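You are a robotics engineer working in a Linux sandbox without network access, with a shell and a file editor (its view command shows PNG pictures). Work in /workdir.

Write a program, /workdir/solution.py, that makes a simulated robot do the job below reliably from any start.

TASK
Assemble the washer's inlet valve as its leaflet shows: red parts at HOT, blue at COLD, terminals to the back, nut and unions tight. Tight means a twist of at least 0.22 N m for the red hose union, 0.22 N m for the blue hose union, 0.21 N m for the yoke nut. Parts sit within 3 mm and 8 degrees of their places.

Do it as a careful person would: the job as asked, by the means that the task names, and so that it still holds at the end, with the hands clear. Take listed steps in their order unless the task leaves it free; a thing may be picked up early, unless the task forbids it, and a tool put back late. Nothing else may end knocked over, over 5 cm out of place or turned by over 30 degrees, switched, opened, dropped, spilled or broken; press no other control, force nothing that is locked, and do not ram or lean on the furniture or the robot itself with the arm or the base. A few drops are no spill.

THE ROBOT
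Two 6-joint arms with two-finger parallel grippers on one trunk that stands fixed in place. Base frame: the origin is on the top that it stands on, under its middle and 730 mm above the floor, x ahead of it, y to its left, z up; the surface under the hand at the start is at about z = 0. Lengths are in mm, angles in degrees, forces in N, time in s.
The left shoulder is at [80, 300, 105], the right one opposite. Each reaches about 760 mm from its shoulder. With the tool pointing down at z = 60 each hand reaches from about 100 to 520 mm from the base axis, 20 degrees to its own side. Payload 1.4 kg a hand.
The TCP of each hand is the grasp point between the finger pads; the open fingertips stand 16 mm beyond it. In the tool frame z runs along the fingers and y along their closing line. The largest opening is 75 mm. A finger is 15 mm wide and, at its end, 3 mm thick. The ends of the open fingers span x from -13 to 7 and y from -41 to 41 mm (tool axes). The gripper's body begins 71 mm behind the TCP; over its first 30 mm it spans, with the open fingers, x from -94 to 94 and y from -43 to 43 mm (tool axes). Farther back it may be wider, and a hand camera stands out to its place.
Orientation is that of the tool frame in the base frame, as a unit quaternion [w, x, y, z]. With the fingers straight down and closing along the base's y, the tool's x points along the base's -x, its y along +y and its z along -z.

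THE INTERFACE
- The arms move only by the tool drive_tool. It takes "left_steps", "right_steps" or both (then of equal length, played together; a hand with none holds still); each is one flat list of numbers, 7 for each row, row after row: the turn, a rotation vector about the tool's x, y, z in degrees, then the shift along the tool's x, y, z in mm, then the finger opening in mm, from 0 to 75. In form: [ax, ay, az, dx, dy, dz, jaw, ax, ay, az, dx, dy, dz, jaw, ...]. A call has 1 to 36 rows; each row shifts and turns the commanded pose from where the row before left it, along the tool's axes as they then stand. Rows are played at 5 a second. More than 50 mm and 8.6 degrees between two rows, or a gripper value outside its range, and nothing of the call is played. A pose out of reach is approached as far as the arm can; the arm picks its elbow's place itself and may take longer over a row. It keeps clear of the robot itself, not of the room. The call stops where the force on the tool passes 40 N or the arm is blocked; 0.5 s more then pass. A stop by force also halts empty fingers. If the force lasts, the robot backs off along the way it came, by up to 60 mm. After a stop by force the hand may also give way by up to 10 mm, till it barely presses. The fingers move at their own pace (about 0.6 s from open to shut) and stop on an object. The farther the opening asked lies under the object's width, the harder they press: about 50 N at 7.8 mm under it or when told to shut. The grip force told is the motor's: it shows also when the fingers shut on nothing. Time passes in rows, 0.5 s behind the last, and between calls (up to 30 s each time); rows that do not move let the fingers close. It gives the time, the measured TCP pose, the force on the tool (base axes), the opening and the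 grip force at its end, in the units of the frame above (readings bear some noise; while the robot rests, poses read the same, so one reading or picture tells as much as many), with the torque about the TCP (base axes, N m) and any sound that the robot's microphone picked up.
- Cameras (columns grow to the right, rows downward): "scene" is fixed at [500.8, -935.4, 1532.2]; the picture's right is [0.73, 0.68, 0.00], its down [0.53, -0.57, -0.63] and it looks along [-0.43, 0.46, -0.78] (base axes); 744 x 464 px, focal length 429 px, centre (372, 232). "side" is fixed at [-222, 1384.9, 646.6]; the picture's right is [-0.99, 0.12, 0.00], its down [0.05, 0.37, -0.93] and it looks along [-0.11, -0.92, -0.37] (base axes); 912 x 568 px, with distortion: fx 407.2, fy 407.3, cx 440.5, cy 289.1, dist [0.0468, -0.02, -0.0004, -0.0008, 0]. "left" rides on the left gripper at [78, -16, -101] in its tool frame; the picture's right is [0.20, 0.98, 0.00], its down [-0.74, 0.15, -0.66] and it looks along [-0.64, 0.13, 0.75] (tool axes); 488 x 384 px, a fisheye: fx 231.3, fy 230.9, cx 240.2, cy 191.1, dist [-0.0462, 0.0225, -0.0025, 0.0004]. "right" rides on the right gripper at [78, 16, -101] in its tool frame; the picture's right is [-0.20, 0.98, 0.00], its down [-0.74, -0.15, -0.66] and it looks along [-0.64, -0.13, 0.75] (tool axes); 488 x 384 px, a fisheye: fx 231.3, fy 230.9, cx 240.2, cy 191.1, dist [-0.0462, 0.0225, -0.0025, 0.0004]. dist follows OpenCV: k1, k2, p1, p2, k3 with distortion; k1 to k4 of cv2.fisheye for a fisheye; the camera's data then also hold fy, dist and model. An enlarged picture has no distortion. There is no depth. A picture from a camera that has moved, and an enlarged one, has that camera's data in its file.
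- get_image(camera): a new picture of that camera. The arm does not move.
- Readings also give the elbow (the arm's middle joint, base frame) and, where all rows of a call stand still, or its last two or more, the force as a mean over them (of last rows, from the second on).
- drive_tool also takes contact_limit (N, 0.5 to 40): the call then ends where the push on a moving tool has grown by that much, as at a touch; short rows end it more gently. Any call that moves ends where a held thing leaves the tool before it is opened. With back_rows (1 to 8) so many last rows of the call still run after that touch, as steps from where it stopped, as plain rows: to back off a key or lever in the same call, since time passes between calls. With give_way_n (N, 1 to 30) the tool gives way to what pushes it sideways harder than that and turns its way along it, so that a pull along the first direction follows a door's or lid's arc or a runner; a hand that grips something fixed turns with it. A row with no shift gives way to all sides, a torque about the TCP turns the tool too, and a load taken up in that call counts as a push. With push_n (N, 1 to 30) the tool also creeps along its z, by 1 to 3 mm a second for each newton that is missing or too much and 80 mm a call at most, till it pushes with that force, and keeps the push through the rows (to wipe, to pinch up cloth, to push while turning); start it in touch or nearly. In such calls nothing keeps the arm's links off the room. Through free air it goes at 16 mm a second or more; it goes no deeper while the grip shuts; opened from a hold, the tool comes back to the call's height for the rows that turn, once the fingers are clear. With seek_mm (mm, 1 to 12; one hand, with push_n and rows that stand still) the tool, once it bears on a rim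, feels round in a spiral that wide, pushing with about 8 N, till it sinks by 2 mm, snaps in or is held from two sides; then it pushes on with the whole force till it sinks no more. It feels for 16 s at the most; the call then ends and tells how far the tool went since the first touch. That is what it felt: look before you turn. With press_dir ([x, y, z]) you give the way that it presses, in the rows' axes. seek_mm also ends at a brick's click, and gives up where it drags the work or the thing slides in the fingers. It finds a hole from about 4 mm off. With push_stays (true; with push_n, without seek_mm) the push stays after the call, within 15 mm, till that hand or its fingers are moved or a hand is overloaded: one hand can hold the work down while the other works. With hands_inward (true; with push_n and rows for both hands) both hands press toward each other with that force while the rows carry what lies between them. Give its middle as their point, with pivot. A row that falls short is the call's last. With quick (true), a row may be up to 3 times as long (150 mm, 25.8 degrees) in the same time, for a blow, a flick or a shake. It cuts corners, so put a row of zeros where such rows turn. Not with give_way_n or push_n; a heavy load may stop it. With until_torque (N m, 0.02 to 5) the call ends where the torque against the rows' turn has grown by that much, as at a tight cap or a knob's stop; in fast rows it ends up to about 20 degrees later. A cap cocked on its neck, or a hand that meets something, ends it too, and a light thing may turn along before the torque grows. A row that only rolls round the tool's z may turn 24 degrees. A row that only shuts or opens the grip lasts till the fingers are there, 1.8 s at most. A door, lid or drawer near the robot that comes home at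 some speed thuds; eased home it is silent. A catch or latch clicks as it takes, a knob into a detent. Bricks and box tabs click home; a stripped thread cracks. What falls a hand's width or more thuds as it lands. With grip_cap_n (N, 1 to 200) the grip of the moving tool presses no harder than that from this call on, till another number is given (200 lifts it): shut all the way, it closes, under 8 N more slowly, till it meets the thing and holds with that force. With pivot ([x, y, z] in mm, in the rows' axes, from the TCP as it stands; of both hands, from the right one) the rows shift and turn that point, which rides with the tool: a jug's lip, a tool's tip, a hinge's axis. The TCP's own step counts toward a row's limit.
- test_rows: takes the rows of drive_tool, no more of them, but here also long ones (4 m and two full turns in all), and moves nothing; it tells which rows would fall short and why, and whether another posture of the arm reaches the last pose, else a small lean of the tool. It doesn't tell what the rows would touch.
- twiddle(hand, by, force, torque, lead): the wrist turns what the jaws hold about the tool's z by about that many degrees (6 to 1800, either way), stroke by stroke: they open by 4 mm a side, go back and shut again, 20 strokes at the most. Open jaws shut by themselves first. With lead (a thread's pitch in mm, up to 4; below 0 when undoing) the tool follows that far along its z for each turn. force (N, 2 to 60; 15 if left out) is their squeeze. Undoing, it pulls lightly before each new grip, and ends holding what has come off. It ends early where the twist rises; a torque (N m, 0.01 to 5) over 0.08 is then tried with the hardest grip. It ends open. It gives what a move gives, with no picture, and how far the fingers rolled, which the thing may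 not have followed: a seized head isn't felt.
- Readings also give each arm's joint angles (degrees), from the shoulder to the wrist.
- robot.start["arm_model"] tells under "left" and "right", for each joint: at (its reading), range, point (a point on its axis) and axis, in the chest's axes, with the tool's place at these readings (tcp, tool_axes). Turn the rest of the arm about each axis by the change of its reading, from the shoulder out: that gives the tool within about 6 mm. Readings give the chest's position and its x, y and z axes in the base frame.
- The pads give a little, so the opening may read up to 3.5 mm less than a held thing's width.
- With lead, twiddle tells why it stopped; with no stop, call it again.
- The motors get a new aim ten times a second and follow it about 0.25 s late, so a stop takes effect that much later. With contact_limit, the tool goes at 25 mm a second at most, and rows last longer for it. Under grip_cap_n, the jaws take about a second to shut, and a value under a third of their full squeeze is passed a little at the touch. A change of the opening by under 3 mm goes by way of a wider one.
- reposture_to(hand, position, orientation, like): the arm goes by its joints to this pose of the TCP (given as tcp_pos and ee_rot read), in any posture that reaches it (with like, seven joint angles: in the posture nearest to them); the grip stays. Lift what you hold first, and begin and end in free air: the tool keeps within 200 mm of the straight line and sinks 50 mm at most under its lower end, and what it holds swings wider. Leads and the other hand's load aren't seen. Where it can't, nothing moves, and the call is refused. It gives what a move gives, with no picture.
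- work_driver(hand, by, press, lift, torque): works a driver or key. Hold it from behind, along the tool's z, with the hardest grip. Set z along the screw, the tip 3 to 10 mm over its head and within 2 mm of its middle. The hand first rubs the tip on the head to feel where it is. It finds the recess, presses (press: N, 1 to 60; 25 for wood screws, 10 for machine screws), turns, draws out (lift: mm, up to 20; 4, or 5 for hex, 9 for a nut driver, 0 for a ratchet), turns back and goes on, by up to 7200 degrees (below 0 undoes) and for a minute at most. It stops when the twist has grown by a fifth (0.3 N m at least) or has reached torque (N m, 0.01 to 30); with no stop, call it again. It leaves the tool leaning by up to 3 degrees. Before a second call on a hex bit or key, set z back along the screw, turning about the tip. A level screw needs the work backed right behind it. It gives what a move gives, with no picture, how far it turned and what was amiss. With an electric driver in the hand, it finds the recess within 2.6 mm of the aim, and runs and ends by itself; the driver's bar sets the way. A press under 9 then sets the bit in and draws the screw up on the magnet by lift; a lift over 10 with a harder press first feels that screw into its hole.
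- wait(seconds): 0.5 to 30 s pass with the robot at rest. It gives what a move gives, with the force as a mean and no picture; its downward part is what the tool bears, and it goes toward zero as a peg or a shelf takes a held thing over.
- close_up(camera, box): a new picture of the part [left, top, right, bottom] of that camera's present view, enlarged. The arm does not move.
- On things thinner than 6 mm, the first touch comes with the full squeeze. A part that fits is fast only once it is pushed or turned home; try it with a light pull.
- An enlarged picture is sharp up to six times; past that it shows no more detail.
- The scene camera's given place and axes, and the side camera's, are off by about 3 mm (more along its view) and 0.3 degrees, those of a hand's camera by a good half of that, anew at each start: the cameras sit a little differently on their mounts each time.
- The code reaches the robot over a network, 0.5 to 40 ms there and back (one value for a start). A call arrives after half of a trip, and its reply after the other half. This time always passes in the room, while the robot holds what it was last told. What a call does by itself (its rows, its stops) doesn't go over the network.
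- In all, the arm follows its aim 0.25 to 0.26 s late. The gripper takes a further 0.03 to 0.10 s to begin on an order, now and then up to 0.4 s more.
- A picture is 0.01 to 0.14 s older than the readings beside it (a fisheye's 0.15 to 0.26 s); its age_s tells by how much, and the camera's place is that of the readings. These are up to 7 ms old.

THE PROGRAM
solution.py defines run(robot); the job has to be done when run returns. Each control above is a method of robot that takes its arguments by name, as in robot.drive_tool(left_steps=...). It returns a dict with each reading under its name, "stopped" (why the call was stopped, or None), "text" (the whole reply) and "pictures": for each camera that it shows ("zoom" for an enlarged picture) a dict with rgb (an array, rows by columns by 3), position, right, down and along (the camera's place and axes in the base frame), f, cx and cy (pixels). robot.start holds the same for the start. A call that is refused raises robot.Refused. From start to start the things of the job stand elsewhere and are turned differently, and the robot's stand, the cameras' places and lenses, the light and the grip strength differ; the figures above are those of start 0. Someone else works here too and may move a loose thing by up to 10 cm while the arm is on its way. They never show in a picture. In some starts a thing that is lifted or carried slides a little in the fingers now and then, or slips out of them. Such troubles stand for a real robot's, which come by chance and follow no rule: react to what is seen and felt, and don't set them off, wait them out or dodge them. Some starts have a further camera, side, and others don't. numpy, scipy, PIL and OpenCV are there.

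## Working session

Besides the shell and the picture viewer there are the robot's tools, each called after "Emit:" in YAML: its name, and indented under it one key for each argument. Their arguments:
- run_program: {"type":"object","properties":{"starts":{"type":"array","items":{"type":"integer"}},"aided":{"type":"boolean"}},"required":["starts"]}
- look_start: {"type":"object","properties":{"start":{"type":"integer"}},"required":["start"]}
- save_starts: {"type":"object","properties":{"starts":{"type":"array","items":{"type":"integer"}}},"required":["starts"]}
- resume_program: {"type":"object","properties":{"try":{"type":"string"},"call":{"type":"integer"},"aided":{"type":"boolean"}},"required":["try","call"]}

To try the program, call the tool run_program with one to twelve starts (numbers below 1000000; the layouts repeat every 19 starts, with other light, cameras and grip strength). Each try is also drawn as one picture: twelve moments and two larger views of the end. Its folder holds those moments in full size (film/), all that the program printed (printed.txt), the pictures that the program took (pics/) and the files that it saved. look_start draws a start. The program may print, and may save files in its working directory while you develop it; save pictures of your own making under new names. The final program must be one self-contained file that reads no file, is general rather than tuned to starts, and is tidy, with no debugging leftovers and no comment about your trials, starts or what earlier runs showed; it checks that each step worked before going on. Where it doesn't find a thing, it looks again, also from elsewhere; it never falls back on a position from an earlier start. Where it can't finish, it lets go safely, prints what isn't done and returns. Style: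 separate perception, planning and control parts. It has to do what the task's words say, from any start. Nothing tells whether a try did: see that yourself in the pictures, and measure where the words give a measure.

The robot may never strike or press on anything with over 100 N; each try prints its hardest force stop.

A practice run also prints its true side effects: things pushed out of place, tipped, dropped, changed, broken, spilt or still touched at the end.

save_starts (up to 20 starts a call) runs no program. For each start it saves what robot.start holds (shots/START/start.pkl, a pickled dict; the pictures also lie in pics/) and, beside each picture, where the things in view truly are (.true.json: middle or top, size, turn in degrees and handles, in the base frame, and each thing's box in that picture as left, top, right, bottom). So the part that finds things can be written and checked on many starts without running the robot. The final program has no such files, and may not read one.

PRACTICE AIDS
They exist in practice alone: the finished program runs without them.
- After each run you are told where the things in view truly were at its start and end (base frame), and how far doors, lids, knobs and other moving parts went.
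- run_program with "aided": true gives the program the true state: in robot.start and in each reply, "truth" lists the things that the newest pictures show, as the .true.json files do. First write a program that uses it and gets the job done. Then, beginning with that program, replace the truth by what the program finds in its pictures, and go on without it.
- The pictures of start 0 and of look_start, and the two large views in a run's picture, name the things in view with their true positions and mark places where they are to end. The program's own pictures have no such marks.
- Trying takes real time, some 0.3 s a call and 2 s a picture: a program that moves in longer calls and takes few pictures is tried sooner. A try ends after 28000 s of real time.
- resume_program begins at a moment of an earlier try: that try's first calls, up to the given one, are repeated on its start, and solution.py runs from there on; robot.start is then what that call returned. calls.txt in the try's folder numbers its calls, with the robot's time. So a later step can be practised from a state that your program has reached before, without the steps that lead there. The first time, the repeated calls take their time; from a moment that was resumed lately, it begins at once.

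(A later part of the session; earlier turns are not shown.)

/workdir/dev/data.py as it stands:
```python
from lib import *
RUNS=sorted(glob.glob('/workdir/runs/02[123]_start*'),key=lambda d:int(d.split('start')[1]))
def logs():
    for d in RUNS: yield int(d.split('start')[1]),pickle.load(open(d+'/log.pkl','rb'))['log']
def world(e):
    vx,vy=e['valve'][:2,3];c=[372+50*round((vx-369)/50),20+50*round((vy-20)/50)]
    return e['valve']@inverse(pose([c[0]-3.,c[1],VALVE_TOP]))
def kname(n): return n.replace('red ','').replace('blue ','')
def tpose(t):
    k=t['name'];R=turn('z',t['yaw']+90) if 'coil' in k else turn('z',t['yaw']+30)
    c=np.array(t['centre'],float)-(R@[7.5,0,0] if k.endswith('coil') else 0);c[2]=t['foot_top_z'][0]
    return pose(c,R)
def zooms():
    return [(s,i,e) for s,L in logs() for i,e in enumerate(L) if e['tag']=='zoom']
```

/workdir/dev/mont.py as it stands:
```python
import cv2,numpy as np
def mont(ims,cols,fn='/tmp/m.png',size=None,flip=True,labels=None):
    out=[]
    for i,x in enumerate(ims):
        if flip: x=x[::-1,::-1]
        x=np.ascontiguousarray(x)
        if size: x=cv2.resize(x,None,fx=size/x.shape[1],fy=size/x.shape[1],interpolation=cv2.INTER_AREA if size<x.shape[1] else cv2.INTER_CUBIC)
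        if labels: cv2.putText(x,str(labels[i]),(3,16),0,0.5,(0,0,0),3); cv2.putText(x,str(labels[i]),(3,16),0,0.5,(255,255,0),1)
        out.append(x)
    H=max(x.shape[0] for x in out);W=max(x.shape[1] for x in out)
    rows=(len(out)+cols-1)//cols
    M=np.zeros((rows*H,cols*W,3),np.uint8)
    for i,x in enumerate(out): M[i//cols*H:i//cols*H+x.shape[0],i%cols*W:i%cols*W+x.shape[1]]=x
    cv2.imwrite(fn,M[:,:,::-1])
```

```bash
cd /workdir; grep -v -e get_bearings -e anchor runs/025_start12/out.txt | cut -c1-150 | grep -v 'line insert' | head -230
```

```text
    recognise 17 [223. 134.  22.] ('coil yoke', array([221.1,  96.2,  19.9]), 0, 0.84) 4.4s
    recognise 18 [363. 186.  22.] ('plunger', array([358.3, 184.8,  12.2]), 0, 0.61) 1.7s
    recognise 19 [316. 310.  22.] ('diaphragm', array([318.6, 326.6,  17.4]), 1, 0.61) 5.2s
    recognise 20 [243. 218.  22.] ('hose washer', array([230.2, 210.9,  21. ]), 0, 0.82) 4.0s
    recognise 22 [490. 241.  22.] ('plunger', array([500. , 248.2,   1.8]), 44, 0.4) 6.8s
    recognise 24 [181. 356.  22.] ('blue hose union', array([182.6, 356.8,  12.6]), 0, 0.77) 26.2s
    recognise 25 [304. 386.  22.] ('blue coil', array([312.4, 409.2,  12.4]), 0, 0.49) 8.1s
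    recognise 29 [393. 384.  22.] ('plunger guide', array([385.9, 365.5,  12.7]), 0, 0.58) 2.2s
    recognise 30 [520. 239.  22.] None 8.5s
    recognise 31 [334. 316.  22.] ('diaphragm', array([321.7, 329.7,  12.9]), 0, 0.79) 4.4s
    recognise 32 [488. 339.  22.] ('strainer', array([475.2, 334. ,  11.8]), 0, 0.66) 7.3s
    recognise 33 [341. 301.  22.] None 5.5s
    recognise 34 [326. 300.  22.] None 5.4s
    recognise 35 [424. 268.  22.] None 3.9s
    recognise 39 [154. -32.  22.] None 4.4s
    recognise 40 [218. -30.  22.] ('strainer', array([221.7, -33.6,  10.2]), 1, 0.64) 4.5s
    recognise 42 [ 451. -277.   22.] ('red coil', array([ 453.7, -242.3,   11.6]), 0, 0.83) 49.7s
    recognise 43 [179. -28.  22.] None 4.4s
    recognise 44 [ 483. -209.   22.] ('red coil', array([ 453.9, -243.1,   11.9]), 0, 0.71) 40.0s
    recognise 45 [ 357. -308.   22.] None 4.5s
    recognise 46 [447.  35.  22.] None 9.0s
    recognise 48 [435. 460.  22.] None 6.2s
    recognise 49 [370. 460.  22.] None 6.2s
    recognise 50 [469. 461.  22.] None 6.5s
    recognise 51 [406. 460.  22.] None 7.0s
    recognise 53 [440.  42.  22.] None 6.5s
    recognise 54 [423. 259.  22.] None 4.9s
    recognise 56 [338. 292.  22.] None 3.5s
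    recognise 59 [340. 302.  22.] None 2.5s
    recognise 60 [417. 273.  22.] None 4.9s
    recognise 61 [319. 304.  22.] ('diaphragm', array([322.7, 330. ,  13.1]), 0, 0.83) 4.0s
    recognise 62 [328. 293.  22.] None 5.2s
    recognise 63 [210. 358.  22.] ('blue hose union', array([184.7, 357.7,  12.6]), 0, 0.78) 10.4s
    recognise 64 [163. 282.  22.] None 7.7s
    recognise 65 [163. 299.  22.] None 8.3s
    recognise 66 [353. 419.  22.] ('blue coil', array([314.5, 410.2,  12.6]), 0, 0.58) 21.0s
    recognise 67 [163. 388.  22.] None 27.3s
    recognise 68 [163. 418.  22.] None 6.4s
    recognise 69 [163. 323.  22.] None 27.6s
    recognise 71 [ 343. -379.   22.] ('diaphragm', array([ 346.5, -376.6,   13. ]), 1, 0.71) 2.2s
    recognise 72 [ 181. -229.   22.] ('red hose union', array([ 191.4, -234.2,   11.3]), 0, 0.56) 31.9s
    recognise 73 [ 214. -304.   22.] None 2.2s
    recognise 74 [ 366. -326.   22.] ('plunger', array([ 359.8, -325.8,   11.7]), 0, 0.46) 0.5s
    recognise 76 [ 484. -259.   22.] ('red coil', array([ 453.2, -242.3,   12.1]), 0, 0.73) 20.8s
    recognise 80 [149. -29.  22.] ('yoke nut', array([158.2, -31.6,  11.9]), 0, 0.71) 4.7s
    recognise 81 [237. -33.  22.] ('strainer', array([220.2, -33.3,  11.6]), 0, 0.55) 3.0s
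    recognise 82 [ 235. -298.   22.] None 1.4s
    recognise 83 [ 321. -260.   22.] None 2.8s
    recognise 84 [ 246. -175.   22.] ('hose washer', array([ 229. , -169.8,   20. ]), 0, 0.66) 2.9s
    recognise 86 [ 428. -102.   22.] None 5.2s
    recognise 88 [211.  29.  22.] ('plunger', array([236.4,  38. ,  17. ]), 88, 0.58) 2.7s
    recognise 89 [ 288. -100.   22.] None 4.8s
    recognise 92 [237. -32.  22.] ('strainer', array([221.3, -32.9,  11.3]), 1, 0.57) 2.8s
   survey done; missing ['plunger guide'] 17 call 130 t 469.8 real 863 cpu 386 pics 98
== diaphragm at HOT call 130 t 469.8 real 863 cpu 386 pics 98
   plan left final at [323. 330.  13.] tilt 0 lean 0 stroke 0.0 [ -3.   2. 123.  53.  -0.  85.] [-30.  30.  79.  68.   0. -91.]
    recognise 98 [323. 330.  21.] ('diaphragm', array([319.1, 330.2,  12.8]), 1, 0.76) 0.4s
   plan left final at [319. 330.  13.] tilt 1 lean 0 stroke 0.0 [ -4.   1. 124.  53.  -1.  85.] [-30.  30.  79.  68.   0. -91.]
    fit pick diaphragm [99] 0.64 [-0.68  0.18 -0.29  0.26  0.22 -0.01]
     line pick [ 0.45  0.36 -0.7   0.01  0.14  0.21] F [-2.3 -0.2 -0.2] M [-0.04  0.02 -0.01] w 44.8 ff 0.1
     shut F [ 0.6  0.4 -0.1] M [-0.03 -0.01  0.  ] w 15.2 ff 25.8
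    fit check_load diaphragm [100] 0.37 [-0.11  1.76  1.61  2.29 -0.21 -0.11]
    fit insert diaphragm [102, 101] 0.57 [ 0.76  1.55 -1.47  1.51 -1.57 -0.02]
     press [ 0.67  0.44 -4.94] F [-0.2  0.9  1.3] M [-0.01  0.05  0.  ] w 15.2 ff 26.1
    fit insert diaphragm [104, 103] 0.66 [-0.01 -0.05 -0.17 -1.18  0.39  0.01]
    fit install diaphragm [106, 105] 0.71 [-0.1  -0.44  0.31 -0.44  0.06  0.14]
   seated at [ -0.1   -0.44   0.31  -0.07   0.59 150.68]
    TRUE [('diaphragm', [399.0, 59.0, 48.0], -92.0, 0, [40.0, 56.0])]
== diaphragm at COLD call 153 t 500.4 real 907 cpu 390 pics 107
   plan right final at [ 347. -377.   13.] tilt 1 lean 5 stroke 0.0 [ -4.   8. 117.  53.   5. -92.] [32. 36. 71. 71. -5. 92.]
    recognise 107 [ 347. -377.   20.] ('diaphragm', array([ 346.3, -380.7,   13.3]), 1, 0.74) 0.2s
   plan right final at [ 346. -381.   13.] tilt 1 lean 5 stroke 0.0 [ -4.   8. 117.  53.   6. -92.] [32. 36. 71. 71. -5. 93.]
    fit pick diaphragm [108] 0.64 [ 0.18  1.73 -1.16 -0.21 -0.16  0.22]
     line pick [-0.43 -1.12  0.23 -0.11  0.11  0.22] F [-0.5 -0.7  1.7] M [0.   0.03 0.02] w 44.8 ff 0.1
     line pick [-0.03  0.83 -0.33 -0.12  0.28  0.37] F [-2.2  0.  -0.3] M [0.01 0.   0.05] w 44.8 ff 0.1
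     line pick [-0.04 -0.73 -0.46 -0.04  0.02 -0.03] F [-1.1 -0.2 -0.1] M [-0.02  0.03 -0.02] w 44.8 ff 0.1
     shut F [ 0.4 -0.3 -0.1] M [ 0.   -0.02 -0.03] w 24.4 ff 26.0
diaphragm at COLD: the grip failed
    recognise 110 [ 345. -376.   22.] ('diaphragm', array([ 346.5, -378.2,   12.9]), 1, 0.8) 2.3s
   survey done; missing ['plunger guide'] 17 call 169 t 520.7 real 929 cpu 394 pics 111
   survey done; missing ['plunger guide'] 17 call 169 t 520.7 real 929 cpu 394 pics 111
   survey done; missing ['plunger guide'] 17 call 169 t 520.7 real 929 cpu 394 pics 111
   survey done; missing ['plunger guide'] 17 call 169 t 520.7 real 929 cpu 394 pics 111
== diaphragm at COLD call 169 t 520.7 real 929 cpu 394 pics 111
   plan right final at [ 346. -378.   13.] tilt 1 lean 5 stroke 0.0 [-26.   8. 117.  53.  -4.  91.] [32. 36. 71. 71. -5. 93.]
    recognise 111 [ 347. -378.   20.] ('diaphragm', array([ 347.3, -378.7,   13. ]), 1, 0.71) 0.2s
   plan right final at [ 347. -379.   13.] tilt 1 lean 5 stroke 0.0 [-27.   8. 117.  53.  -5.  90.] [32. 36. 71. 71. -5. 93.]
    fit pick diaphragm [112] 0.64 [ 0.15 -0.01 -0.49  0.27  0.03 -1.18]
     line pick [ 1.07 -0.12 -0.68 -0.01  0.02  0.31] F [-2.4  0.8 -0.5] M [-0.01 -0.02  0.01] w 44.0 ff 0.1
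     line pick [-0.52  0.3  -0.7   0.11 -0.16  0.05] F [ 2.4 -2.1  0.6] M [-0.02  0.01  0.  ] w 44.0 ff 0.1
     shut F [-0.7  0.6  0.9] M [-0.03  0.02 -0.01] w 24.4 ff 26.0
diaphragm at COLD: the grip failed
    recognise 114 [ 347. -381.   22.] ('diaphragm', array([ 347.1, -378.8,   12.8]), 1, 0.76) 2.3s
   survey done; missing ['plunger guide'] 17 call 184 t 544.1 real 953 cpu 398 pics 115
   survey done; missing ['plunger guide'] 17 call 184 t 544.1 real 953 cpu 398 pics 115
   survey done; missing ['plunger guide'] 17 call 184 t 544.1 real 953 cpu 398 pics 115
   survey done; missing ['plunger guide'] 17 call 184 t 544.1 real 953 cpu 398 pics 115
== diaphragm at COLD call 184 t 544.1 real 953 cpu 398 pics 115
   plan right final at [ 347. -379.   13.] tilt 1 lean 5 stroke 0.0 [-27.   8. 118.  52.  -5.  92.] [32. 36. 71. 71. -5. 93.]
    recognise 115 [ 347. -379.   20.] ('diaphragm', array([ 348.1, -377.4,   13.6]), 1, 0.73) 0.2s
   plan right final at [ 348. -377.   14.] tilt 1 lean 5 stroke 0.0 [ -4.  10. 114.  54.   5. -80.] [32. 36. 71. 71. -5. 93.]
    recognise 116 [ 348. -378.   21.] ('diaphragm', array([ 346.6, -378.7,   13. ]), 1, 0.75) 0.2s
    fit pick diaphragm [117] 0.66 [ 0.66  0.78 -0.62  0.3   0.14 -1.02]
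     line pick [-0.41 -0.98  1.08 -0.38  0.14  0.49] F [0.  0.4 1.6] M [0.02 0.03 0.04] w 44.0 ff 0.1
     line pick [ 0.29 -0.49 -0.91 -0.29 -0.24 -0.39] F [-2.7 -0.4  0.3] M [-0.02  0.    0.04] w 44.0 ff 0.1
     shut F [-2.8  0.6  0.3] M [-0.02  0.01  0.02] w 24.8 ff 26.6
diaphragm at COLD: the grip failed
    recognise 119 [ 352. -379.   22.] ('diaphragm', array([ 347.5, -378.8,   12.9]), 1, 0.73) 2.2s
   survey done; missing ['plunger guide'] 17 call 201 t 569.6 real 976 cpu 403 pics 120
   survey done; missing ['plunger guide'] 17 call 201 t 569.6 real 976 cpu 403 pics 120
   survey done; missing ['plunger guide'] 17 call 201 t 569.6 real 976 cpu 403 pics 120
   survey done; missing ['plunger guide'] 17 call 201 t 569.6 real 976 cpu 403 pics 120
== diaphragm at COLD call 201 t 569.6 real 976 cpu 403 pics 120
   plan right final at [ 347. -379.   13.] tilt 1 lean 5 stroke 0.0 [ -3.   8. 117.  53.   6. -92.] [32. 36. 71. 71. -5. 93.]
    recognise 120 [ 348. -379.   20.] ('diaphragm', array([ 348.1, -379.1,   13.4]), 1, 0.76) 0.2s
   plan right final at [ 348. -379.   13.] tilt 1 lean 5 stroke 0.0 [ -3.   8. 117.  53.   7. -92.] [32. 36. 71. 71. -5. 93.]
    fit pick diaphragm [121] 0.67 [ 0.18  0.72 -1.15  0.36 -0.16  0.91]
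     line pick [-0.86 -1.39  0.2  -0.27  0.45 -0.  ] F [0.8 0.7 1.7] M [-0.02  0.05  0.  ] w 44.0 ff 0.1
     line pick [ 1.01 -0.22 -0.32 -0.11  0.14  0.17] F [0.8 0.1 0.7] M [0.01 0.04 0.01] w 44.0 ff 0.0
     line pick [ 0.01 -0.41 -0.32 -0.11  0.14  0.17] F [ 2.2 -0.2 -0.2] M [-0.05  0.04  0.  ] w 44.0 ff 0.1
     shut F [-1.5 -0.4  0.5] M [-0.01 -0.01  0.01] w 24.4 ff 26.4
diaphragm at COLD: the grip failed
    recognise 123 [ 352. -379.   22.] ('diaphragm', array([ 348.2, -379.4,   12.7]), 0, 0.71) 2.3s
   survey done; missing ['plunger guide'] 17 call 217 t 590.6 real 996 cpu 407 pics 124
   survey done; missing ['plunger guide'] 17 call 217 t 590.6 real 996 cpu 407 pics 124
   survey done; missing ['plunger guide'] 17 call 217 t 590.6 real 996 cpu 407 pics 124
   survey done; missing ['plunger guide'] 17 call 217 t 590.6 real 996 cpu 407 pics 124
== diaphragm at COLD call 217 t 590.6 real 996 cpu 407 pics 124
   plan right final at [ 348. -379.   13.] tilt 0 lean 5 stroke 0.0 [ -3.   9. 117.  53.   6. -91.] [32. 36. 71. 71. -5. 93.]
    recognise 124 [ 348. -379.   20.] ('diaphragm', array([ 348.6, -378.8,   13.5]), 1, 0.77) 0.2s
   plan right final at [ 349. -379.   14.] tilt 1 lean 5 stroke 0.0 [ -3.   9. 117.  53.   7. -91.] [32. 36. 71. 71. -5. 93.]
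    fit pick diaphragm [125] 0.66 [ 0.31  0.02 -1.26  0.25 -0.13  0.89]
     line pick [-1.17 -1.46 -0.27 -0.09 -0.01 -0.22] F [ 2.4  0.5 -0.6] M [ 0.    0.04 -0.04] w 44.0 ff 0.0
     line pick [-0.08 -0.39 -0.26 -0.1  -0.    0.03] F [-2.3 -0.5  0.2] M [-0.03  0.03 -0.01] w 44.0 ff 0.0
     shut F [-0.1 -0.1  0. ] M [-0.01 -0.04  0.  ] w 15.2 ff 26.5
    fit check_load diaphragm [126] 0.39 [-0.22 -1.83  1.44 -0.69  0.03 -0.16]
    fit insert diaphragm [128, 127] 0.55 [ 0.28 -0.57 -0.95 -0.16 -0.53  0.26]
     press [ 0.   -0.11 -0.7 ] F [3.6 1.  7.6] M [-0.1   0.06 -0.01] w 14.8 ff 26.6
    fit insert diaphragm [130, 129] 0.63 [-0.07 -0.2  -0.19 -0.36  0.47 -0.07]
    fit install diaphragm [132, 131] 0.58 [-0.1  -0.32  0.39 -0.82  0.17  0.19]
   seated at [  -0.1    -0.32    0.39   -0.51   -1.01 -149.76]
    TRUE [('diaphragm', [399.0, 59.0, 48.0], -92.0, 0, [40.0, 56.0]), ('diaphragm', [399.0, -20.0, 48.0], -136.0, 0, [40.0, 56.0])]
== plunger at HOT call 243 t 622.6 real 1038 cpu 411 pics 133
plunger at HOT: there is no way to take it
   survey done; missing ['plunger guide'] 16 call 245 t 626.3 real 1040 cpu 411 pics 133
   survey done; missing ['plunger guide'] 16 call 245 t 626.3 real 1040 cpu 411 pics 133
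   survey done; missing ['plunger guide'] 16 call 245 t 626.3 real 1040 cpu 411 pics 133
   survey done; missing ['plunger guide'] 16 call 245 t 626.3 real 1040 cpu 411 pics 133
== plunger at HOT call 245 t 626.3 real 1040 cpu 411 pics 133
   plan left final at [358. 185.  12.] tilt 0 lean 10 stroke 0.0 [-21.  13. 108.  47.  -1.  -6.] [-35.  31.  75.  64.  -5. -36.]
    recognise 133 [358. 185.  26.] ('plunger', array([356.9, 185. ,  11. ]), 0, 0.7) 0.2s
   plan left final at [357. 185.  11.] tilt 0 lean 10 stroke 0.0 [-21.  13. 108.  46.  -1.  -7.] [-35.  31.  75.  64.  -5. -36.]
    fit pick plunger [134] 0.86 [-0.43  0.45  0.27  0.13  0.    0.82]
     line pick [-0.03  1.02 -0.39  0.1  -0.04  0.11] F [-2.2  0.4  0.5] M [ 0.01  0.   -0.05] w 37.7 ff 0.1
     line pick [ 0.28 -0.05 -0.2   0.11 -0.04  0.11] F [-3.5  1.   1.1] M [-0.03  0.    0.  ] w 37.7 ff 0.1
     shut F [-0.5 -0.2  0.3] M [ 0.01 -0.01 -0.01] w 8.5 ff 33.8
    fit check_load plunger [135] 0.81 [ 0.27  0.    0.26 -0.01  0.21  0.01]
    fit check_base diaphragm [137, 136] 0.73 [ 0.05 -0.18 -0.04 -0.04  0.33 -0.14]
    fit insert plunger [139, 138] 0.74 [ 0.01  0.12 -0.11  0.17  0.1  -0.05]
     press [-0.3  -0.28 -0.54] F [ 2.1 -2.6  7.9] M [0.04 0.03 0.03] w 8.5 ff 34.1
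    fit insert plunger [141, 140] 0.71 [-0.31 -0.16  0.36 -0.12 -0.08  0.05]
    fit install plunger [143, 142] 0.74 [ 0.44 -0.56 -0.16 -0.21  0.68 -0.05]
   seated at [ 0.44 -0.56 -0.16 -0.12  0.71 14.78]
    TRUE [('plunger', [400.0, 59.0, 62.0], -176.0, 0, [48.0, 76.0])]
== plunger at COLD call 273 t 650.7 real 1066 cpu 413 pics 144
   plan right final at [ 360. -326.   12.] tilt 0 lean 15 stroke 0.0 [ -5.   5. 117.  41.   2.   7.] [40. 33. 72. 60.  6. 25.]
    recognise 144 [ 360. -326.   26.] ('plunger', array([ 360.7, -326.1,   11. ]), 0, 0.6) 0.2s
   plan right final at [ 361. -326.   11.] tilt 0 lean 15 stroke 0.0 [ -5.   5. 118.  41.   2.   7.] [40. 33. 72. 60.  6. 25.]
    fit pick plunger [145] 0.68 [-0.61 -0.97  0.23 -0.08  0.19  0.31]
     line pick [-0.46 -0.64  0.09 -0.23 -0.08 -0.03] F [-0.4 -0.5  0.4] M [-0.01  0.02 -0.01] w 37.7 ff 0.1
     shut F [-0.4  0.1 -0.8] M [-0.02  0.    0.02] w 8.5 ff 33.3
    fit check_load plunger [146] 0.78 [ 0.21  0.06  0.43  0.25 -0.08 -0.06]
    fit check_base diaphragm [148, 147] 0.69 [-0.21  0.46 -0.01  1.03  0.8  -0.1 ]
    fit insert plunger [150, 149] 0.66 [-0.06 -0.03 -0.02 -0.08  0.07 -0.04]
     press [ 0.29 -0.21 -0.42] F [1.  1.2 6.4] M [-0.04  0.04 -0.02] w 8.5 ff 33.6
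    fit insert plunger [152, 151] 0.61 [ 0.3   0.1   0.5   0.24 -1.52 -0.01]
    fit install plunger [154, 153] 0.61 [ 0.58  0.87 -0.13  0.11 -0.05 -0.08]
   seated at [ 0.58  0.87 -0.13  0.1  -0.08 29.99]
    TRUE [('plunger', [399.0, -19.0, 62.0], -148.0, 0, [48.0, 76.0])]
== plunger guide at HOT call 300 t 678.1 real 1107 cpu 418 pics 155
   plan left final at [386. 366.  13.] tilt 0 lean 15 stroke 0.0 [ 11.  11. 110.  42.   2.   8.] [-36.  26.  81.  58.  -8. -37.]
      [302] drive_tool heard: thud
    recognise 155 [386. 365.  36.] ('plunger guide', array([383.8, 366.8,  11.3]), 1, 0.64) 0.3s
   plan left final at [384. 367.  11.] tilt 1 lean 15 stroke 0.0 [ 12.   9. 112.  40.   2.   8.] [-36.  26.  81.  58.  -9. -37.]
    fit pick plunger guide [156] 0.46 [ 0.2  -0.58 -0.24  0.13 -1.35 -0.86]
     line pick [-0.47  0.61 -1.23 -0.18  0.34  0.02] F [ 3.4  0.1 -0.6] M [0.04 0.04 0.01] w 50.3 ff 0.1
     line pick [-0.36  0.13 -0.46  0.1  -0.46 -0.18] F [2.6 0.  0.4] M [0.06 0.   0.  ] w 50.3 ff 0.1
     shut F [0.5 0.4 0.3] M [0.02 0.   0.  ] w 21.8 ff 26.5
    fit check_load plunger guide [157] 0.51 [-0.13  0.11  0.45  0.01  1.62  0.26]
    fit check_base plunger [159, 158] 0.2 [-0.38 -0.06  0.08 -0.46  0.05 -0.16]
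plunger guide at HOT: the plunger under it is out of place
Traceback (most recent call last):
  File "solution.py", line 2052, in run
    try: _run(Spy(robot))
         ~~~~^^^^^^^^^^^^
  File "solution.py", line 1951, in run
    job.do()
    ~~~~~~^^
  File "solution.py", line 1839, in do
    self.recover(step)
    ~~~~~~~~~~~~^^^^^^
  File "solution.py", line 1986, in wrapped
    r = method(self, *a, **k)
  File "solution.py", line 1932, in recover
    self.hands.free(arm)
    ~~~~~~~~~~~~~~~^^^^^
  File "solution.py", line 1733, in free
    tool = plan_set_down(arm, self.bench, self.station.relief(arm))
  File "solution.py", line 1261, in plan_set_down
    good &= hand_clearance(relief, arm.side, tools, arm.opening + JAW_PLAY, headroom=-2) >= 2
            ~~~~~~~~~~~~~~^^^^^^^^^^^^^^^^^^^^^^^^^^^^^^^^^^^^^^^^^^^^^^^^^^^^^^^^^^^^^^
  File "solution.py", line 1039, in hand_clearance
    return np.minimum(relief.clearance(tools, tips, headroom), 1.5 * relief.clearance(tools, body) - 4)
                      ~~~~~~~~~~~~~~~~^^^^^^^^^^^^^^^^^^^^^^^
  File "solution.py", line 301, in clearance
    tight = z < self.levels[margin][x, y] + min(margin, headroom)
                ~~~~~~~~~~~~~~~~~~~~~~~~~~^~~~~~~~~~~~~~~~~~~~~~~
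OverflowError: Python integer -2 out of bounds for uint8

end call 315 t 697.3 real 1127 cpu 420 pics 160
```

```bash
cd /workdir; grep -v -e get_bearings -e anchor runs/025_start16/out.txt | cut -c1-150 | grep -v 'line insert' | grep -v -e File -e '\^\^' | head -80; cat dev/show.py
```

```text
    recognise 17 [361. 220.  22.] ('plunger guide', array([353.5, 240.6,  11.8]), 0, 0.6) 3.0s
    recognise 18 [290. 162.  22.] ('coil yoke', array([278.2,  98.1,  14. ]), 1, 0.47) 3.2s
    recognise 19 [186. 149.  22.] ('blue coil', array([184. , 162.6,  -0.1]), 0, 0.84) 21.3s
    recognise 20 [369. 389.  22.] ('strainer', array([360.1, 386.4,  13.2]), 0, 0.78) 2.3s
    recognise 21 [242.  64.  22.] ('coil yoke', array([278.8,  98.7,  18.3]), 0, 0.84) 9.8s
    recognise 22 [302. 226.  22.] ('hose washer', array([287.6, 215.7,  20.6]), 0, 0.8) 2.8s
    recognise 23 [393. 316.  22.] None 3.7s
    recognise 24 [348. 150.  22.] None 5.4s
    recognise 25 [268. 394.  22.] ('blue hose union', array([244.3, 368.4,  11.8]), 0, 0.67) 7.8s
    recognise 26 [376. 406.  22.] None 4.0s
    recognise 27 [379. 308.  22.] None 4.5s
    recognise 28 [192. 208.  22.] ('blue coil', array([183.6, 161.9,   0.1]), 0, 0.81) 28.3s
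    recognise 30 [543. 282.  22.] ('diaphragm', array([538.4, 282.1,  11.3]), 0, 0.7) 6.3s
    recognise 31 [480. 290.  22.] None 3.2s
    recognise 34 [290. 236.  22.] ('hose washer', array([287.4, 215. ,  20.3]), 0, 0.93) 3.9s
    recognise 36 [313. -63.  22.] ('yoke nut', array([308.8, -55.8,  12.4]), 0, 0.84) 6.0s
    recognise 37 [240.  73.  22.] ('plunger', array([246.5,  81.2,  11.4]), 0, 0.81) 9.9s
    recognise 38 [259.  92.  22.] ('plunger', array([246.5,  81.4,  11.6]), 0, 0.85) 5.9s
    recognise 39 [ 267. -197.   22.] None 30.0s
    recognise 41 [504.  41.  22.] None 5.7s
    recognise 42 [491. 143.  22.] None 8.5s
    recognise 45 [287. 167.  22.] None 6.8s
    recognise 46 [264. 169.  22.] None 5.2s
    recognise 48 [ 570. -290.   22.] ('diaphragm', array([ 583.1, -307.3,   -0.3]), 0, 0.68) 3.6s
    recognise 49 [ 524. -212.   22.] ('plunger guide', array([ 500. , -178.2,   11.3]), 1, 0.59) 12.6s
    recognise 50 [ 521. -155.   22.] ('plunger guide', array([ 500.4, -178.7,   11.6]), 0, 0.58) 5.3s
    recognise 51 [506.  38.  22.] None 8.0s
    recognise 54 [491. 146.  22.] None 4.7s
    recognise 55 [503.  55.  22.] None 11.0s
    recognise 56 [475. 275.  22.] None 5.2s
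    recognise 59 [ 403. -245.   22.] None 2.5s
    recognise 60 [ 309. -158.   22.] ('hose washer', array([ 291.9, -166.4,   20.2]), 0, 0.81) 21.8s
    recognise 61 [510.  38.  22.] None 9.8s
    recognise 63 [ 525. -158.   22.] None 12.8s
    recognise 64 [ 537. -195.   22.] ('plunger guide', array([ 499.5, -177.3,   11. ]), 1, 0.57) 7.1s
    recognise 65 [ 547. -223.   22.] ('plunger', array([ 546.3, -218.3,    1.1]), 0, 0.56) 13.3s
    recognise 68 [265. 162.  22.] ('plunger', array([271.4, 135.8,  17. ]), 91, 0.43) 4.6s
    recognise 69 [339. 144.  22.] None 5.3s
    recognise 70 [342. -71.  22.] ('yoke nut', array([343.9, -48.8,  22.3]), 35, 0.47) 8.3s
    recognise 71 [289. 229.  22.] ('hose washer', array([284.5, 216.4,  19.6]), 0, 0.84) 5.6s
    recognise 73 [ 272. -213.   22.] ('red hose union', array([ 274.3, -218.6,   12.2]), 0, 0.65) 23.3s
    recognise 74 [ 353. -333.   22.] ('red coil', array([ 319.3, -327.3,   13. ]), 0, 0.67) 14.9s
    recognise 75 [ 344. -208.   22.] ('strainer', array([ 337.7, -214.4,   15.7]), 8, 0.92) 1.6s
    recognise 77 [ 548. -207.   22.] ('plunger', array([ 539.6, -207.5,   12.1]), 0, 0.46) 8.4s
   survey done; missing [] 19 call 108 t 321.9 real 679 cpu 292 pics 80
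== diaphragm at HOT call 108 t 321.9 real 679 cpu 292 pics 80
   plan left final at [538. 282.  11.] tilt 0 lean 20 stroke 0.0 [-1. 40. 70. 52. 11. 26.] [-29.  37.  68.  64.  19.  58.]
    recognise 80 [538. 282.  19.] ('diaphragm', array([538.5, 281. ,  11.3]), 1, 0.74) 0.4s
    recognise 81 [478. 275.  22.] None 5.0s
    recognise 82 [603. 283.  22.] None 5.0s
   plan left final at [538. 281.  11.] tilt 1 lean 20 stroke 0.0 [-1. 40. 69. 52. 11. 25.] [-29.  37.  68.  64.  19.  58.]
    fit pick diaphragm [83] 0.48 [ 0.11 -1.28  1.   -0.   -0.17 -2.06]
     line pick [ 1.65  0.47  3.84  0.05 -0.39  0.32] F [-6.6  0.3 -1.3] M [ 0.04 -0.04  0.04] w 45.1 ff 0.1
     line pick [-0.36  0.25 -0.25 -0.04 -0.01  0.04] F [-2.8 -0.5 -1.4] M [ 0.03 -0.03  0.06] w 45.1 ff 0.0
     shut F [1.5 0.2 0.9] M [-0.02  0.04  0.01] w 15.4 ff 27.2
    fit check_load diaphragm [84] 0.31 [-5.23  2.31  3.65  1.09  2.85  0.19]
diaphragm at HOT: it is not in the hand as it should be
Traceback (most recent call last):
OverflowError: Python integer -2 out of bounds for uint8

end call 122 t 381.4 real 713 cpu 301 pics 85
from lib import *
# show.py run/i,j:k run/... [-c cols] [-s size] [-n]
A=sys.argv[1:];opt=lambda f,d:int(A[A.index(f)+1]) if f in A else d
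SH={k.name:k.shape for k in KINDS};SH['valve']=VALVE
ims=[];lab=[]
for arg in [a for a in A if 'start' in a]:
    run,_,ids=arg.partition('/');L=pickle.load(open(f'/workdir/runs/{run}/log.pkl','rb'))['log']
    if not ids:
        print(' '.join(f"{i}:{e['tag']}"+('/'+e['fits'][-1][0].split()[-1][:5] if e.get('fits') else '') for i,e in enumerate(L)));continue
    for a in ids.split(','):
        for i in (range(*map(int,a.split(':'))) if ':' in a else [int(a)]):
            e=L[i];v=view_of(e)
            im=overlay(v,[(SH[n],v.camera@inverse(cam)@T) for n,T,cam,*_ in e['fits'][-2:] if '-n' not in A])*v.valid[...,None]
            h,w=im.shape[:2];m=min(h,w,560);im=im[(h-m)//2:(h+m)//2,(w-m)//2:(w+m)//2]
            ims.append(im);lab.append(f"{run[-2:]}/{i} {e['tag']} "+' '.join(f'{f[3]:.2f}' for f in e['fits'][-2:]))
if ims: mont(ims,opt('-c',4),size=opt('-s',400),labels=lab)
```

```bash
cd /workdir/dev; export OMP_NUM_THREADS=1 OPENBLAS_NUM_THREADS=1; rm -f /tmp/m.png; python3 show.py 025_start12/142,143,147,148,151,152,153,154,158,159,22,88 -c 4 -s 400; sed -n '298,304p' ../runs/025_start12/calls.txt | cut -c1-200
```

```text
298 678.1 s drive_tool
299 678.1 s close_up
300 678.2 s close_up
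301 681.2 s drive_tool
302 682.8 s drive_tool
303 682.8 s close_up
304 684.1 s drive_tool
```

View /tmp/m.png

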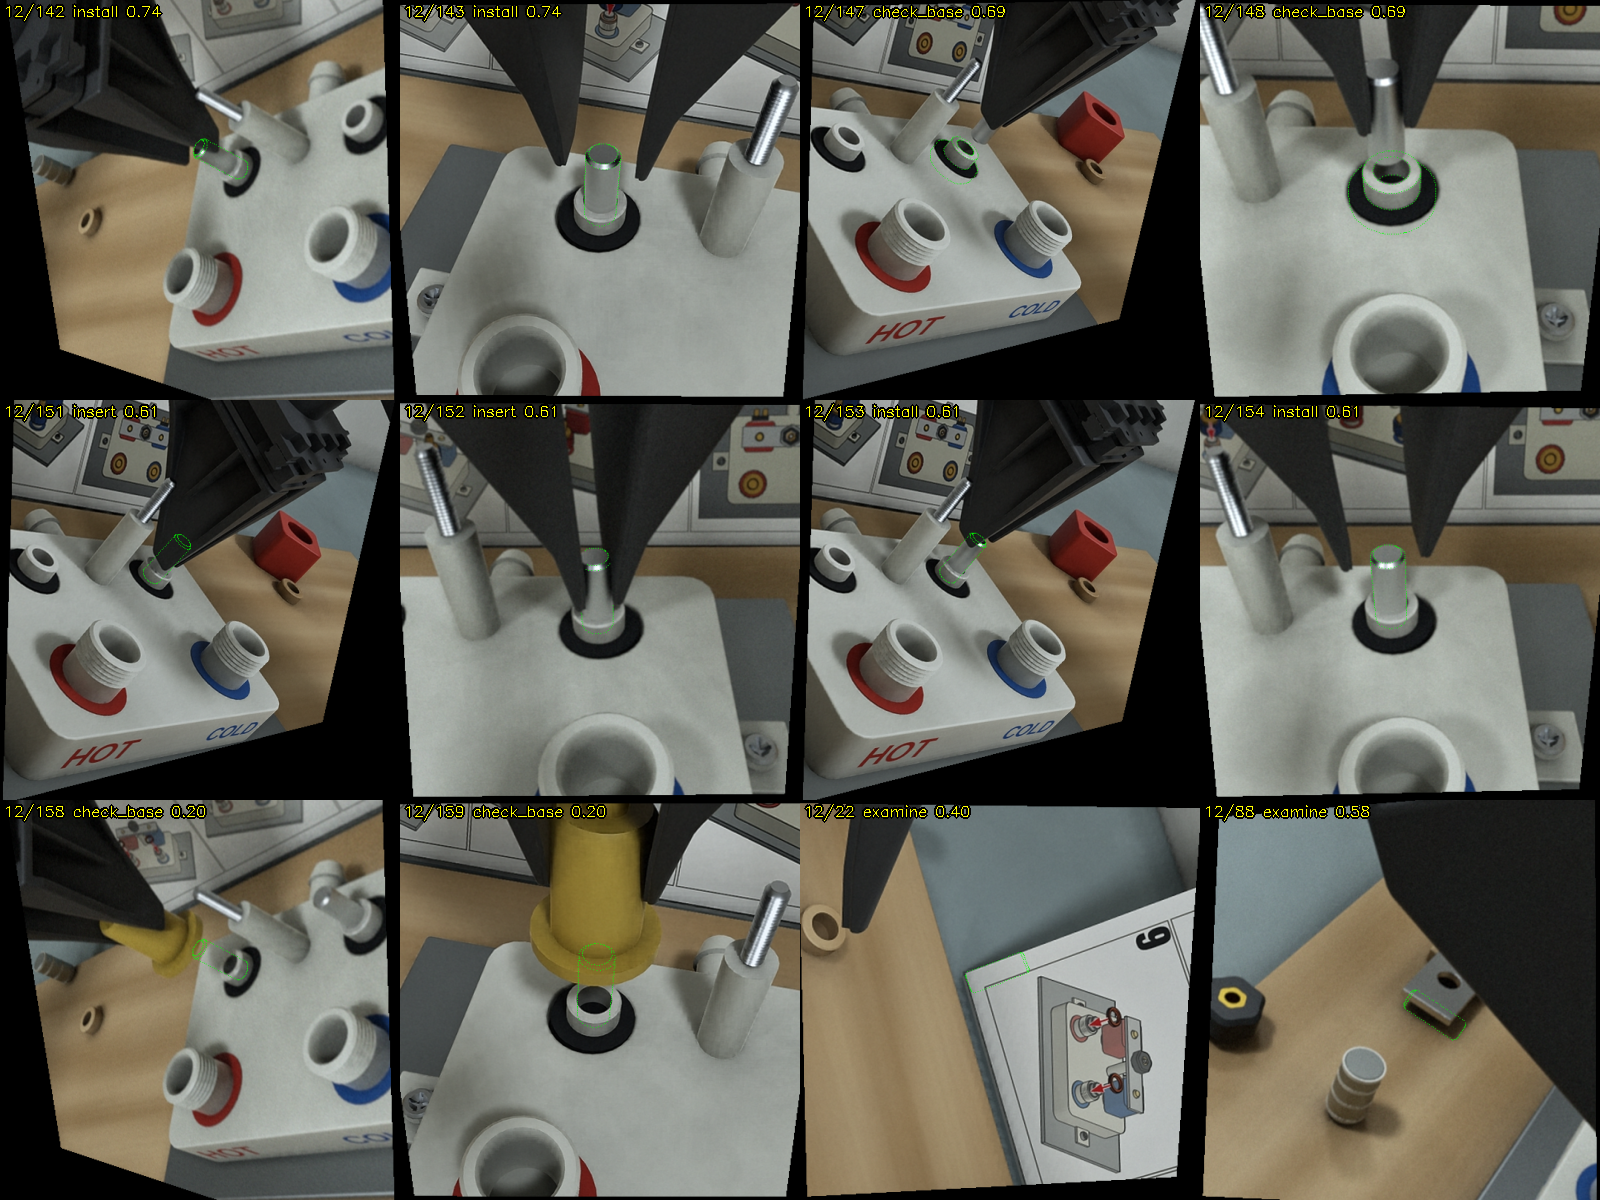

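```bash
cd /workdir/dev; export OMP_NUM_THREADS=1 OPENBLAS_NUM_THREADS=1; rm -f /tmp/m.png; python3 show.py 025_start4/75,79,80 025_start16/83,84 025_start12/108,100 025_start5/131,132,144,157,160 -c 4 -s 450; cat refine.py; cat lib.py
```

```text
# Gauss-Newton on model parameters over many sightings
from data import *
from scipy.spatial import cKDTree
from pm import search
M={}
M['diaphragm']=(dict(r=13,h=7.4,cr=8.25,H=15,b=5.3,c=0.5,r0=11.5,z0=2),lambda p:Shape([lathe([(p['r0'],0),(p['r'],p['z0']),(p['r'],p['h'])],'black'),lathe([(p['cr'],p['h']),(p['cr'],p['H']-p['c']),(p['cr']-p['c'],p['H']),(p['b'],p['H']),(p['b'],p['h'])],'white')],[circle(p['cr'],p['h']),circle(p['b'],p['H']),circle(p['b'],p['h']),circle(p['cr'],p['H']-p['c'])]))
M['plunger']=(dict(r=5,H=28,c=1,cz=1,c0=1,z0=1),lambda p:Shape([lathe([(p['r']-p['c0'],0),(p['r'],p['z0']),(p['r'],p['H']-p['cz']),(p['r']-p['c'],p['H'])],'steel')],[circle(p['r'],p['H']-p['cz']),circle(p['r']-p['c'],p['H'])]))
M['plunger guide']=(dict(r=16.3,h=4.1,tr=11.2,th=38.8,tc=1.,tcz=2.,pr=4.8,H=47,c=1,cz=2.5,b=8),lambda p:Shape([lathe([(p['r'],0),(p['r'],p['h']),(p['tr'],p['h']),(p['tr'],p['th']-p['tcz']),(p['tr']-p['tc'],p['th']),(p['pr'],p['th']),(p['pr'],p['H']-p['cz']),(p['pr']-p['c'],p['H'])],'yellow')],[circle(p['r'],p['h']),circle(p['tr']-p['tc'],p['th']),circle(p['pr']-p['c'],p['H']),circle(p['b'],0),circle(p['r'],0)]))
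def strainer(p):
    zs=[p['z0']+k*p['dz'] for k in range(4)]
    return Shape([lathe([(p['r0'],0),(p['ri'],p['z0']),(p['ri'],zs[3]+p['t']),(p['rt'],p['H'])],'steel')]+[lathe([(p['r'],z),(p['r'],z+p['t'])],'white') for z in zs],[circle(p['rt'],p['H'])]+[circle(p['ri'],z+p['t']) for z in zs[:3]])
M['strainer']=(dict(r=8.6,H=31,ri=8.1,rt=7.55,z0=3.8,dz=8.5,t=1.3,r0=6),strainer)
M['hose washer']=(dict(r=12.65,ri=8.85,H=3.9,c=.5,cz=.5,c0=.4),lambda p:Shape([lathe([(p['ri'],0),(p['r']-p['c0'],0),(p['r'],p['c0']),(p['r'],p['H']-p['cz']),(p['r']-p['c'],p['H']),(p['ri'],p['H']),(p['ri'],0.01)],'orange')],[circle(p['ri'],p['H']),circle(p['ri'],.02)]))
M['hose union']=(dict(r=18.2,h=14.7,c=1.2,cz=3,dr=13.95,dz=21.7,nr=5.8,bz=24.5,b2=7.25,b1z=27.5,b2z=39.3,tr=6,H=44.8,bi=4.45,r0=18,ri=14.2,z0=17.75),lambda p:Shape([lathe([(p['r0'],0),(p['r'],p['h']),(p['r']-p['c'],p['h']+p['cz'])],'red'),lathe([(p['dr'],p['z0']),(p['dr'],p['dz']),(p['nr'],p['bz']),(p['b2'],p['b1z']),(p['b2'],p['b2z']),(p['tr'],p['H'])],'brass')],[circle(p['dr'],p['dz']),circle(p['dr'],p['z0']),circle(p['bi'],p['H']),circle(p['ri'],0)]))
M['yoke nut']=(dict(r=13.5,a=.75,z0=6,h=15.3,c=1.6,cr=8,H=17,ir=5.5,ia=.35,b=3.2,c0=1),lambda p:Shape([lathe([(p['cr']-p['c0'],0),(p['cr'],p['c0']),(p['cr'],p['z0'])],'brass'),Solid([circle(p['r'],p['z0'],lobes=p['a']),circle(p['r'],p['h'],lobes=p['a']),circle(p['r']-p['c'],p['H'],lobes=p['a'])],'black')],[circle(p['ir'],p['H'],lobes=p['ia']),circle(p['b'],p['H'])]))
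M['coil']=(dict(w=19,cr=5,H=33.7,b=11.9,f=.5,ty=10.1,tx=25.4,t0=14,t1=26,sx=34,s0=2,s1=8.3,sz=20),lambda p:Shape([Solid([rounded(p['w']-d,p['w']-d,p['cr']-d,z) for d,z in((p['f'],0),(0,p['f']),(0,p['H']-p['f']),(p['f'],p['H']))],'red'),box((p['w'],p['tx']),(-p['ty'],p['ty']),(p['t0'],p['t1']),'black')]+[box((p['tx'],p['sx']),(s*p['s0'],s*p['s1']),(p['sz']-.4,p['sz']+.4),'brass') for s in(1,-1)],[circle(p['b'],p['H']),rounded(p['w']-.2,p['w']-.2,p['cr'],p['H']-.1)]))
M['coil yoke']=(dict(l=61.7,w=12.9,H=4,hy=39.8,hr=5.45,c=3.4,z0=3.6),lambda p:Shape([box((-p['w'],p['w']),(-p['l'],p['l']),(p['z0'],p['H']),'steel')],[circle(p['hr'],p['H'],0,p['hy']),circle(p['hr'],p['H'],0,-p['hy']),circle(p['c'],p['H'])]))
def refine(name,sights,its=4,fix=(),sd=.6,p=None):
    """sights: [views, guess, doubt, start]"""
    p0,make=M[name];p=dict(p or p0);keys=[k for k in p if k not in fix]
    for it in range(its):
        sh=make(p);shs=[make({**p,k:p[k]+.1}) for k in keys];A=np.eye(len(keys))/sd**2;b=np.array([p0[k]-p[k] for k in keys])/sd**2;sc=[]
        for S in sights:
            views,guess,C,start=S
            f=Fit(sh,guess,views,C,(1,.5,.3) if it==0 else (.5,.3),start);S[3]=f.pose;sc.append(f.score)
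            if f.score<.25: continue
            JJ=[];rr=[];ww=[]
            for v in views:
                E=EdgeSearch(v,sh,f.pose,.8 if it<2 else .5)
                if len(E.points)<5: continue
                t,w,_=E.pull(np.zeros(6),.5);_,u,n,_=v.outline(sh,f.pose,max(8/v.scale(apply(f.pose,sh.middle)),sh.radius/40))
                eye=apply(inverse(f.pose),v.eye);cols=[]
                for s2 in [sh]+shs:
                    P,tg,_=s2.edges(eye,.4);P=apply(f.pose,P);u2=v.project(P);t2=unit(v.project(P+.01*rotate(f.pose,tg))-u2)
                    d,j=cKDTree(u2).query(u,6);al=np.abs(np.sum(t2[j]*n[:,None],2));j=j[np.arange(len(u)),np.argmin(d+8*al,1)]
                    n2=t2[j]@[[0,1],[-1,0]];n2*=np.sign(np.sum(n2*n,1))[:,None]
                    cols.append(np.sum((u2[j]-u)*n2,1))
                Jp=(np.array(cols[1:])-cols[0]).T/.1;Jp[np.abs(Jp)>2.5*v.scale(f.pose[:3,3])]=0
                JJ.append(np.c_[Jp,E.jacobian]);rr.append(t);ww.append(w*.3)
            J,r,w=np.vstack(JJ),np.hstack(rr),np.hstack(ww);H=(J.T*w)@J;g=(J.T*w)@r;n=len(keys)
            Pi=np.linalg.inv(C);H[n:,n:]+=Pi;g[n:]+=Pi@difference(guess,f.pose)
            K=H[:n,n:]@np.linalg.inv(H[n:,n:]);A+=H[:n,:n]-K@H[n:,:n];b+=g[:n]-K@g[n:]
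        d=np.clip(1.3*np.linalg.solve(A,b),-.5,.5)
        for k,x in zip(keys,d): p[k]+=x
        print(name,it,len(sights),'score',np.percentile(sc,[0,10,50,90]),flush=True)
    s=np.sqrt(np.diag(np.linalg.inv(A)));print('  ',', '.join(f'{k}={p[k]:.2f}({e:.2f})' for k,e in zip(keys,s)))
    return p
def gather(name,runs,nz=12):
    sh=M[name][1](M[name][0]);out=[]
    for o in [o for o in pickle.load(open('/tmp/obs.pkl','rb')) if o[0]==name][::2][:nz]:
        v=view_of(LOGS[o[1]][o[2]]);out.append([[v],o[3],doubt(1.5,(.3,.3,30 if 'nut' in name else 3)),o[4]])
        if 'nut' in name: out[-1][1]=pose(o[3][:3,3],o[4][:3,:3])
    for d in runs:
        L=pickle.load(open(d+'/log.pkl','rb'))['log'];done=set()
        for i,e in enumerate(L):
            for n,T,cam,score,idx in e['fits']:
                if kname(n)!=name or tuple(idx) in done or score<.24: continue
                done.add(tuple(idx));views=[]
                for j in idx:
                    ej=L[j];v=view_of(ej);c=[f[2] for f in ej['fits'] if f[4]==idx][0]
                    if angle_between(c[:3,2],v.camera[:3,2])>5: c=c@inverse(ej['tool']@ej['mount'])@v.camera
                    D=c@inverse(v.camera);v.camera=c;v.blockers=[(s,D@t) for s,t in v.blockers]
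                    if len(idx)>1:
                        KN={k.name:k for k in KINDS}
                        v.blockers+=[(fingers(ej['other'][2],.5),ej['other'][1]),(PALM,ej['other'][1]),(VALVE,ej['valve'])]+[(KN[a].shape,b) for a,b,st in ej['things'] if st is not None]
                    views.append(v)
                out.append([views,T,doubt(4,(.7,.7,5) if e['tag']=='pick' else 3),T])
    return out
LOGS=dict(logs())
if __name__=='__main__':
    runs=[d for g in sys.argv[2].split(',') for d in glob.glob(f'/workdir/runs/{g}*')];ims=[]
    for name in sys.argv[1].split(','):
        S=gather(name,runs,8);S=S[:8]+S[8:][::max(1,len(S[8:])//20)]
        for x in S: x[3]=best_fit(M[name][1](M[name][0]),x[3],x[0],doubt(1,.3),(1,.5,.3),8,.9).pose
        p=refine(name,S,5);sh=M[name][1](p)
        for views,_,_,T in S[8:][::max(1,len(S[8:])//4)][:4]:
            for v in views[-1:]:
                c=apply(T,sh.middle);r=int(v.scale(c)*sh.radius*1.1);ims.append(cv2.getRectSubPix(overlay(v,[(sh,T)],2),(4*r,4*r),tuple(map(float,v.project(c)*2))))
    mont(ims,4,size=470)
import sys,pickle,os,time,glob,json
for f in sorted(glob.glob('/workdir/src/*.py')): exec(compile(open(f).read(),f,'exec'))
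from mont import *
np.set_printoptions(precision=2,suppress=True,linewidth=170)
def load_start(s): return pickle.load(open(f'/workdir/shots/{s%19}/start.pkl','rb'))
class FakeRobot:
    def __init__(s,n): s.start=load_start(n)
def overlay(view,items,scale=1,col=(0,255,0)):
    im=cv2.resize(view.rgb,None,fx=scale,fy=scale,interpolation=cv2.INTER_CUBIC)
    for shape,T in items:
        for u in view.outline(shape,T,3/scale/view.scale(T[:3,3]))[1]:
            x,y=np.round((u+.5)*scale-.5).astype(int); im[y,x]=col
    return im
def truth(s):
    out={}
    for f in glob.glob(f'/workdir/shots/{s%19}/pics/*.true.json'):
        for t in json.load(open(f))['things']: out[(t['name'],tuple(t['centre']))]=t
    return list(out.values())
def load_log(name):
    D=pickle.load(open(glob.glob(f'/workdir/runs/{name}*/log.pkl')[0],'rb'))
    return D
def view_of(e,tool=None):
    d=dict(e['data']);d['rgb']=cv2.imdecode(d['rgb'],1)
    tool=e['tool'] if tool is None else tool
    return View.enlarged(d,tool@e['mount'],[(fingers(e['opening'],0.5),tool),(PALM,tool)])
def recalibrate(D):
    class F: pass
    cal=Calibration();S=D['sightings'];cal.sightings=list(S[:-1]);cal.valve=D['valve']
    side,q,seen,w=S[-1];f=F();f.pose=cal.tool(side,q)@seen;f.information=w.T@w*4
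    cal.learn(side,q,f);return cal
def ortho(views,V,z,xs,ys,res=1.0):
    X,Y=np.meshgrid(np.arange(*xs,res),np.arange(*ys,res),indexing='ij')
    P=apply(V,np.stack([X.ravel(),Y.ravel(),0*X.ravel()],1));P[:,2]=z
    best=np.zeros(len(P));out=np.zeros((len(P),3),np.uint8)
    for v in views:
        ok=v.shows(P);d=v.eye-P;q=ok*v.lens.f[0]/norm(d)*unit(d)[:,2]**4
        uv=np.float32(v.project(P)).reshape(*X.shape,2);im=cv2.remap(v.rgb,uv[...,0],uv[...,1],cv2.INTER_LINEAR).reshape(-1,3)
        m=q>best;out[m]=im[m];best[m]=q[m]
    im=out.reshape(*X.shape,3)[::-1,::-1].copy()
    for x in range(int(np.ceil(xs[0]/50))*50,xs[1],50):
        r=int((xs[1]-x)/res)-1;im[r,::6]=(0,255,0);cv2.putText(im,str(x),(2,r),0,.45,(255,255,0),1)
    for y in range(int(np.ceil(ys[0]/50))*50,ys[1],50):
        c=int((ys[1]-y)/res)-1;im[::6,c]=(0,255,0);cv2.putText(im,str(y),(c,12),0,.45,(255,255,0),1)
    return im
```

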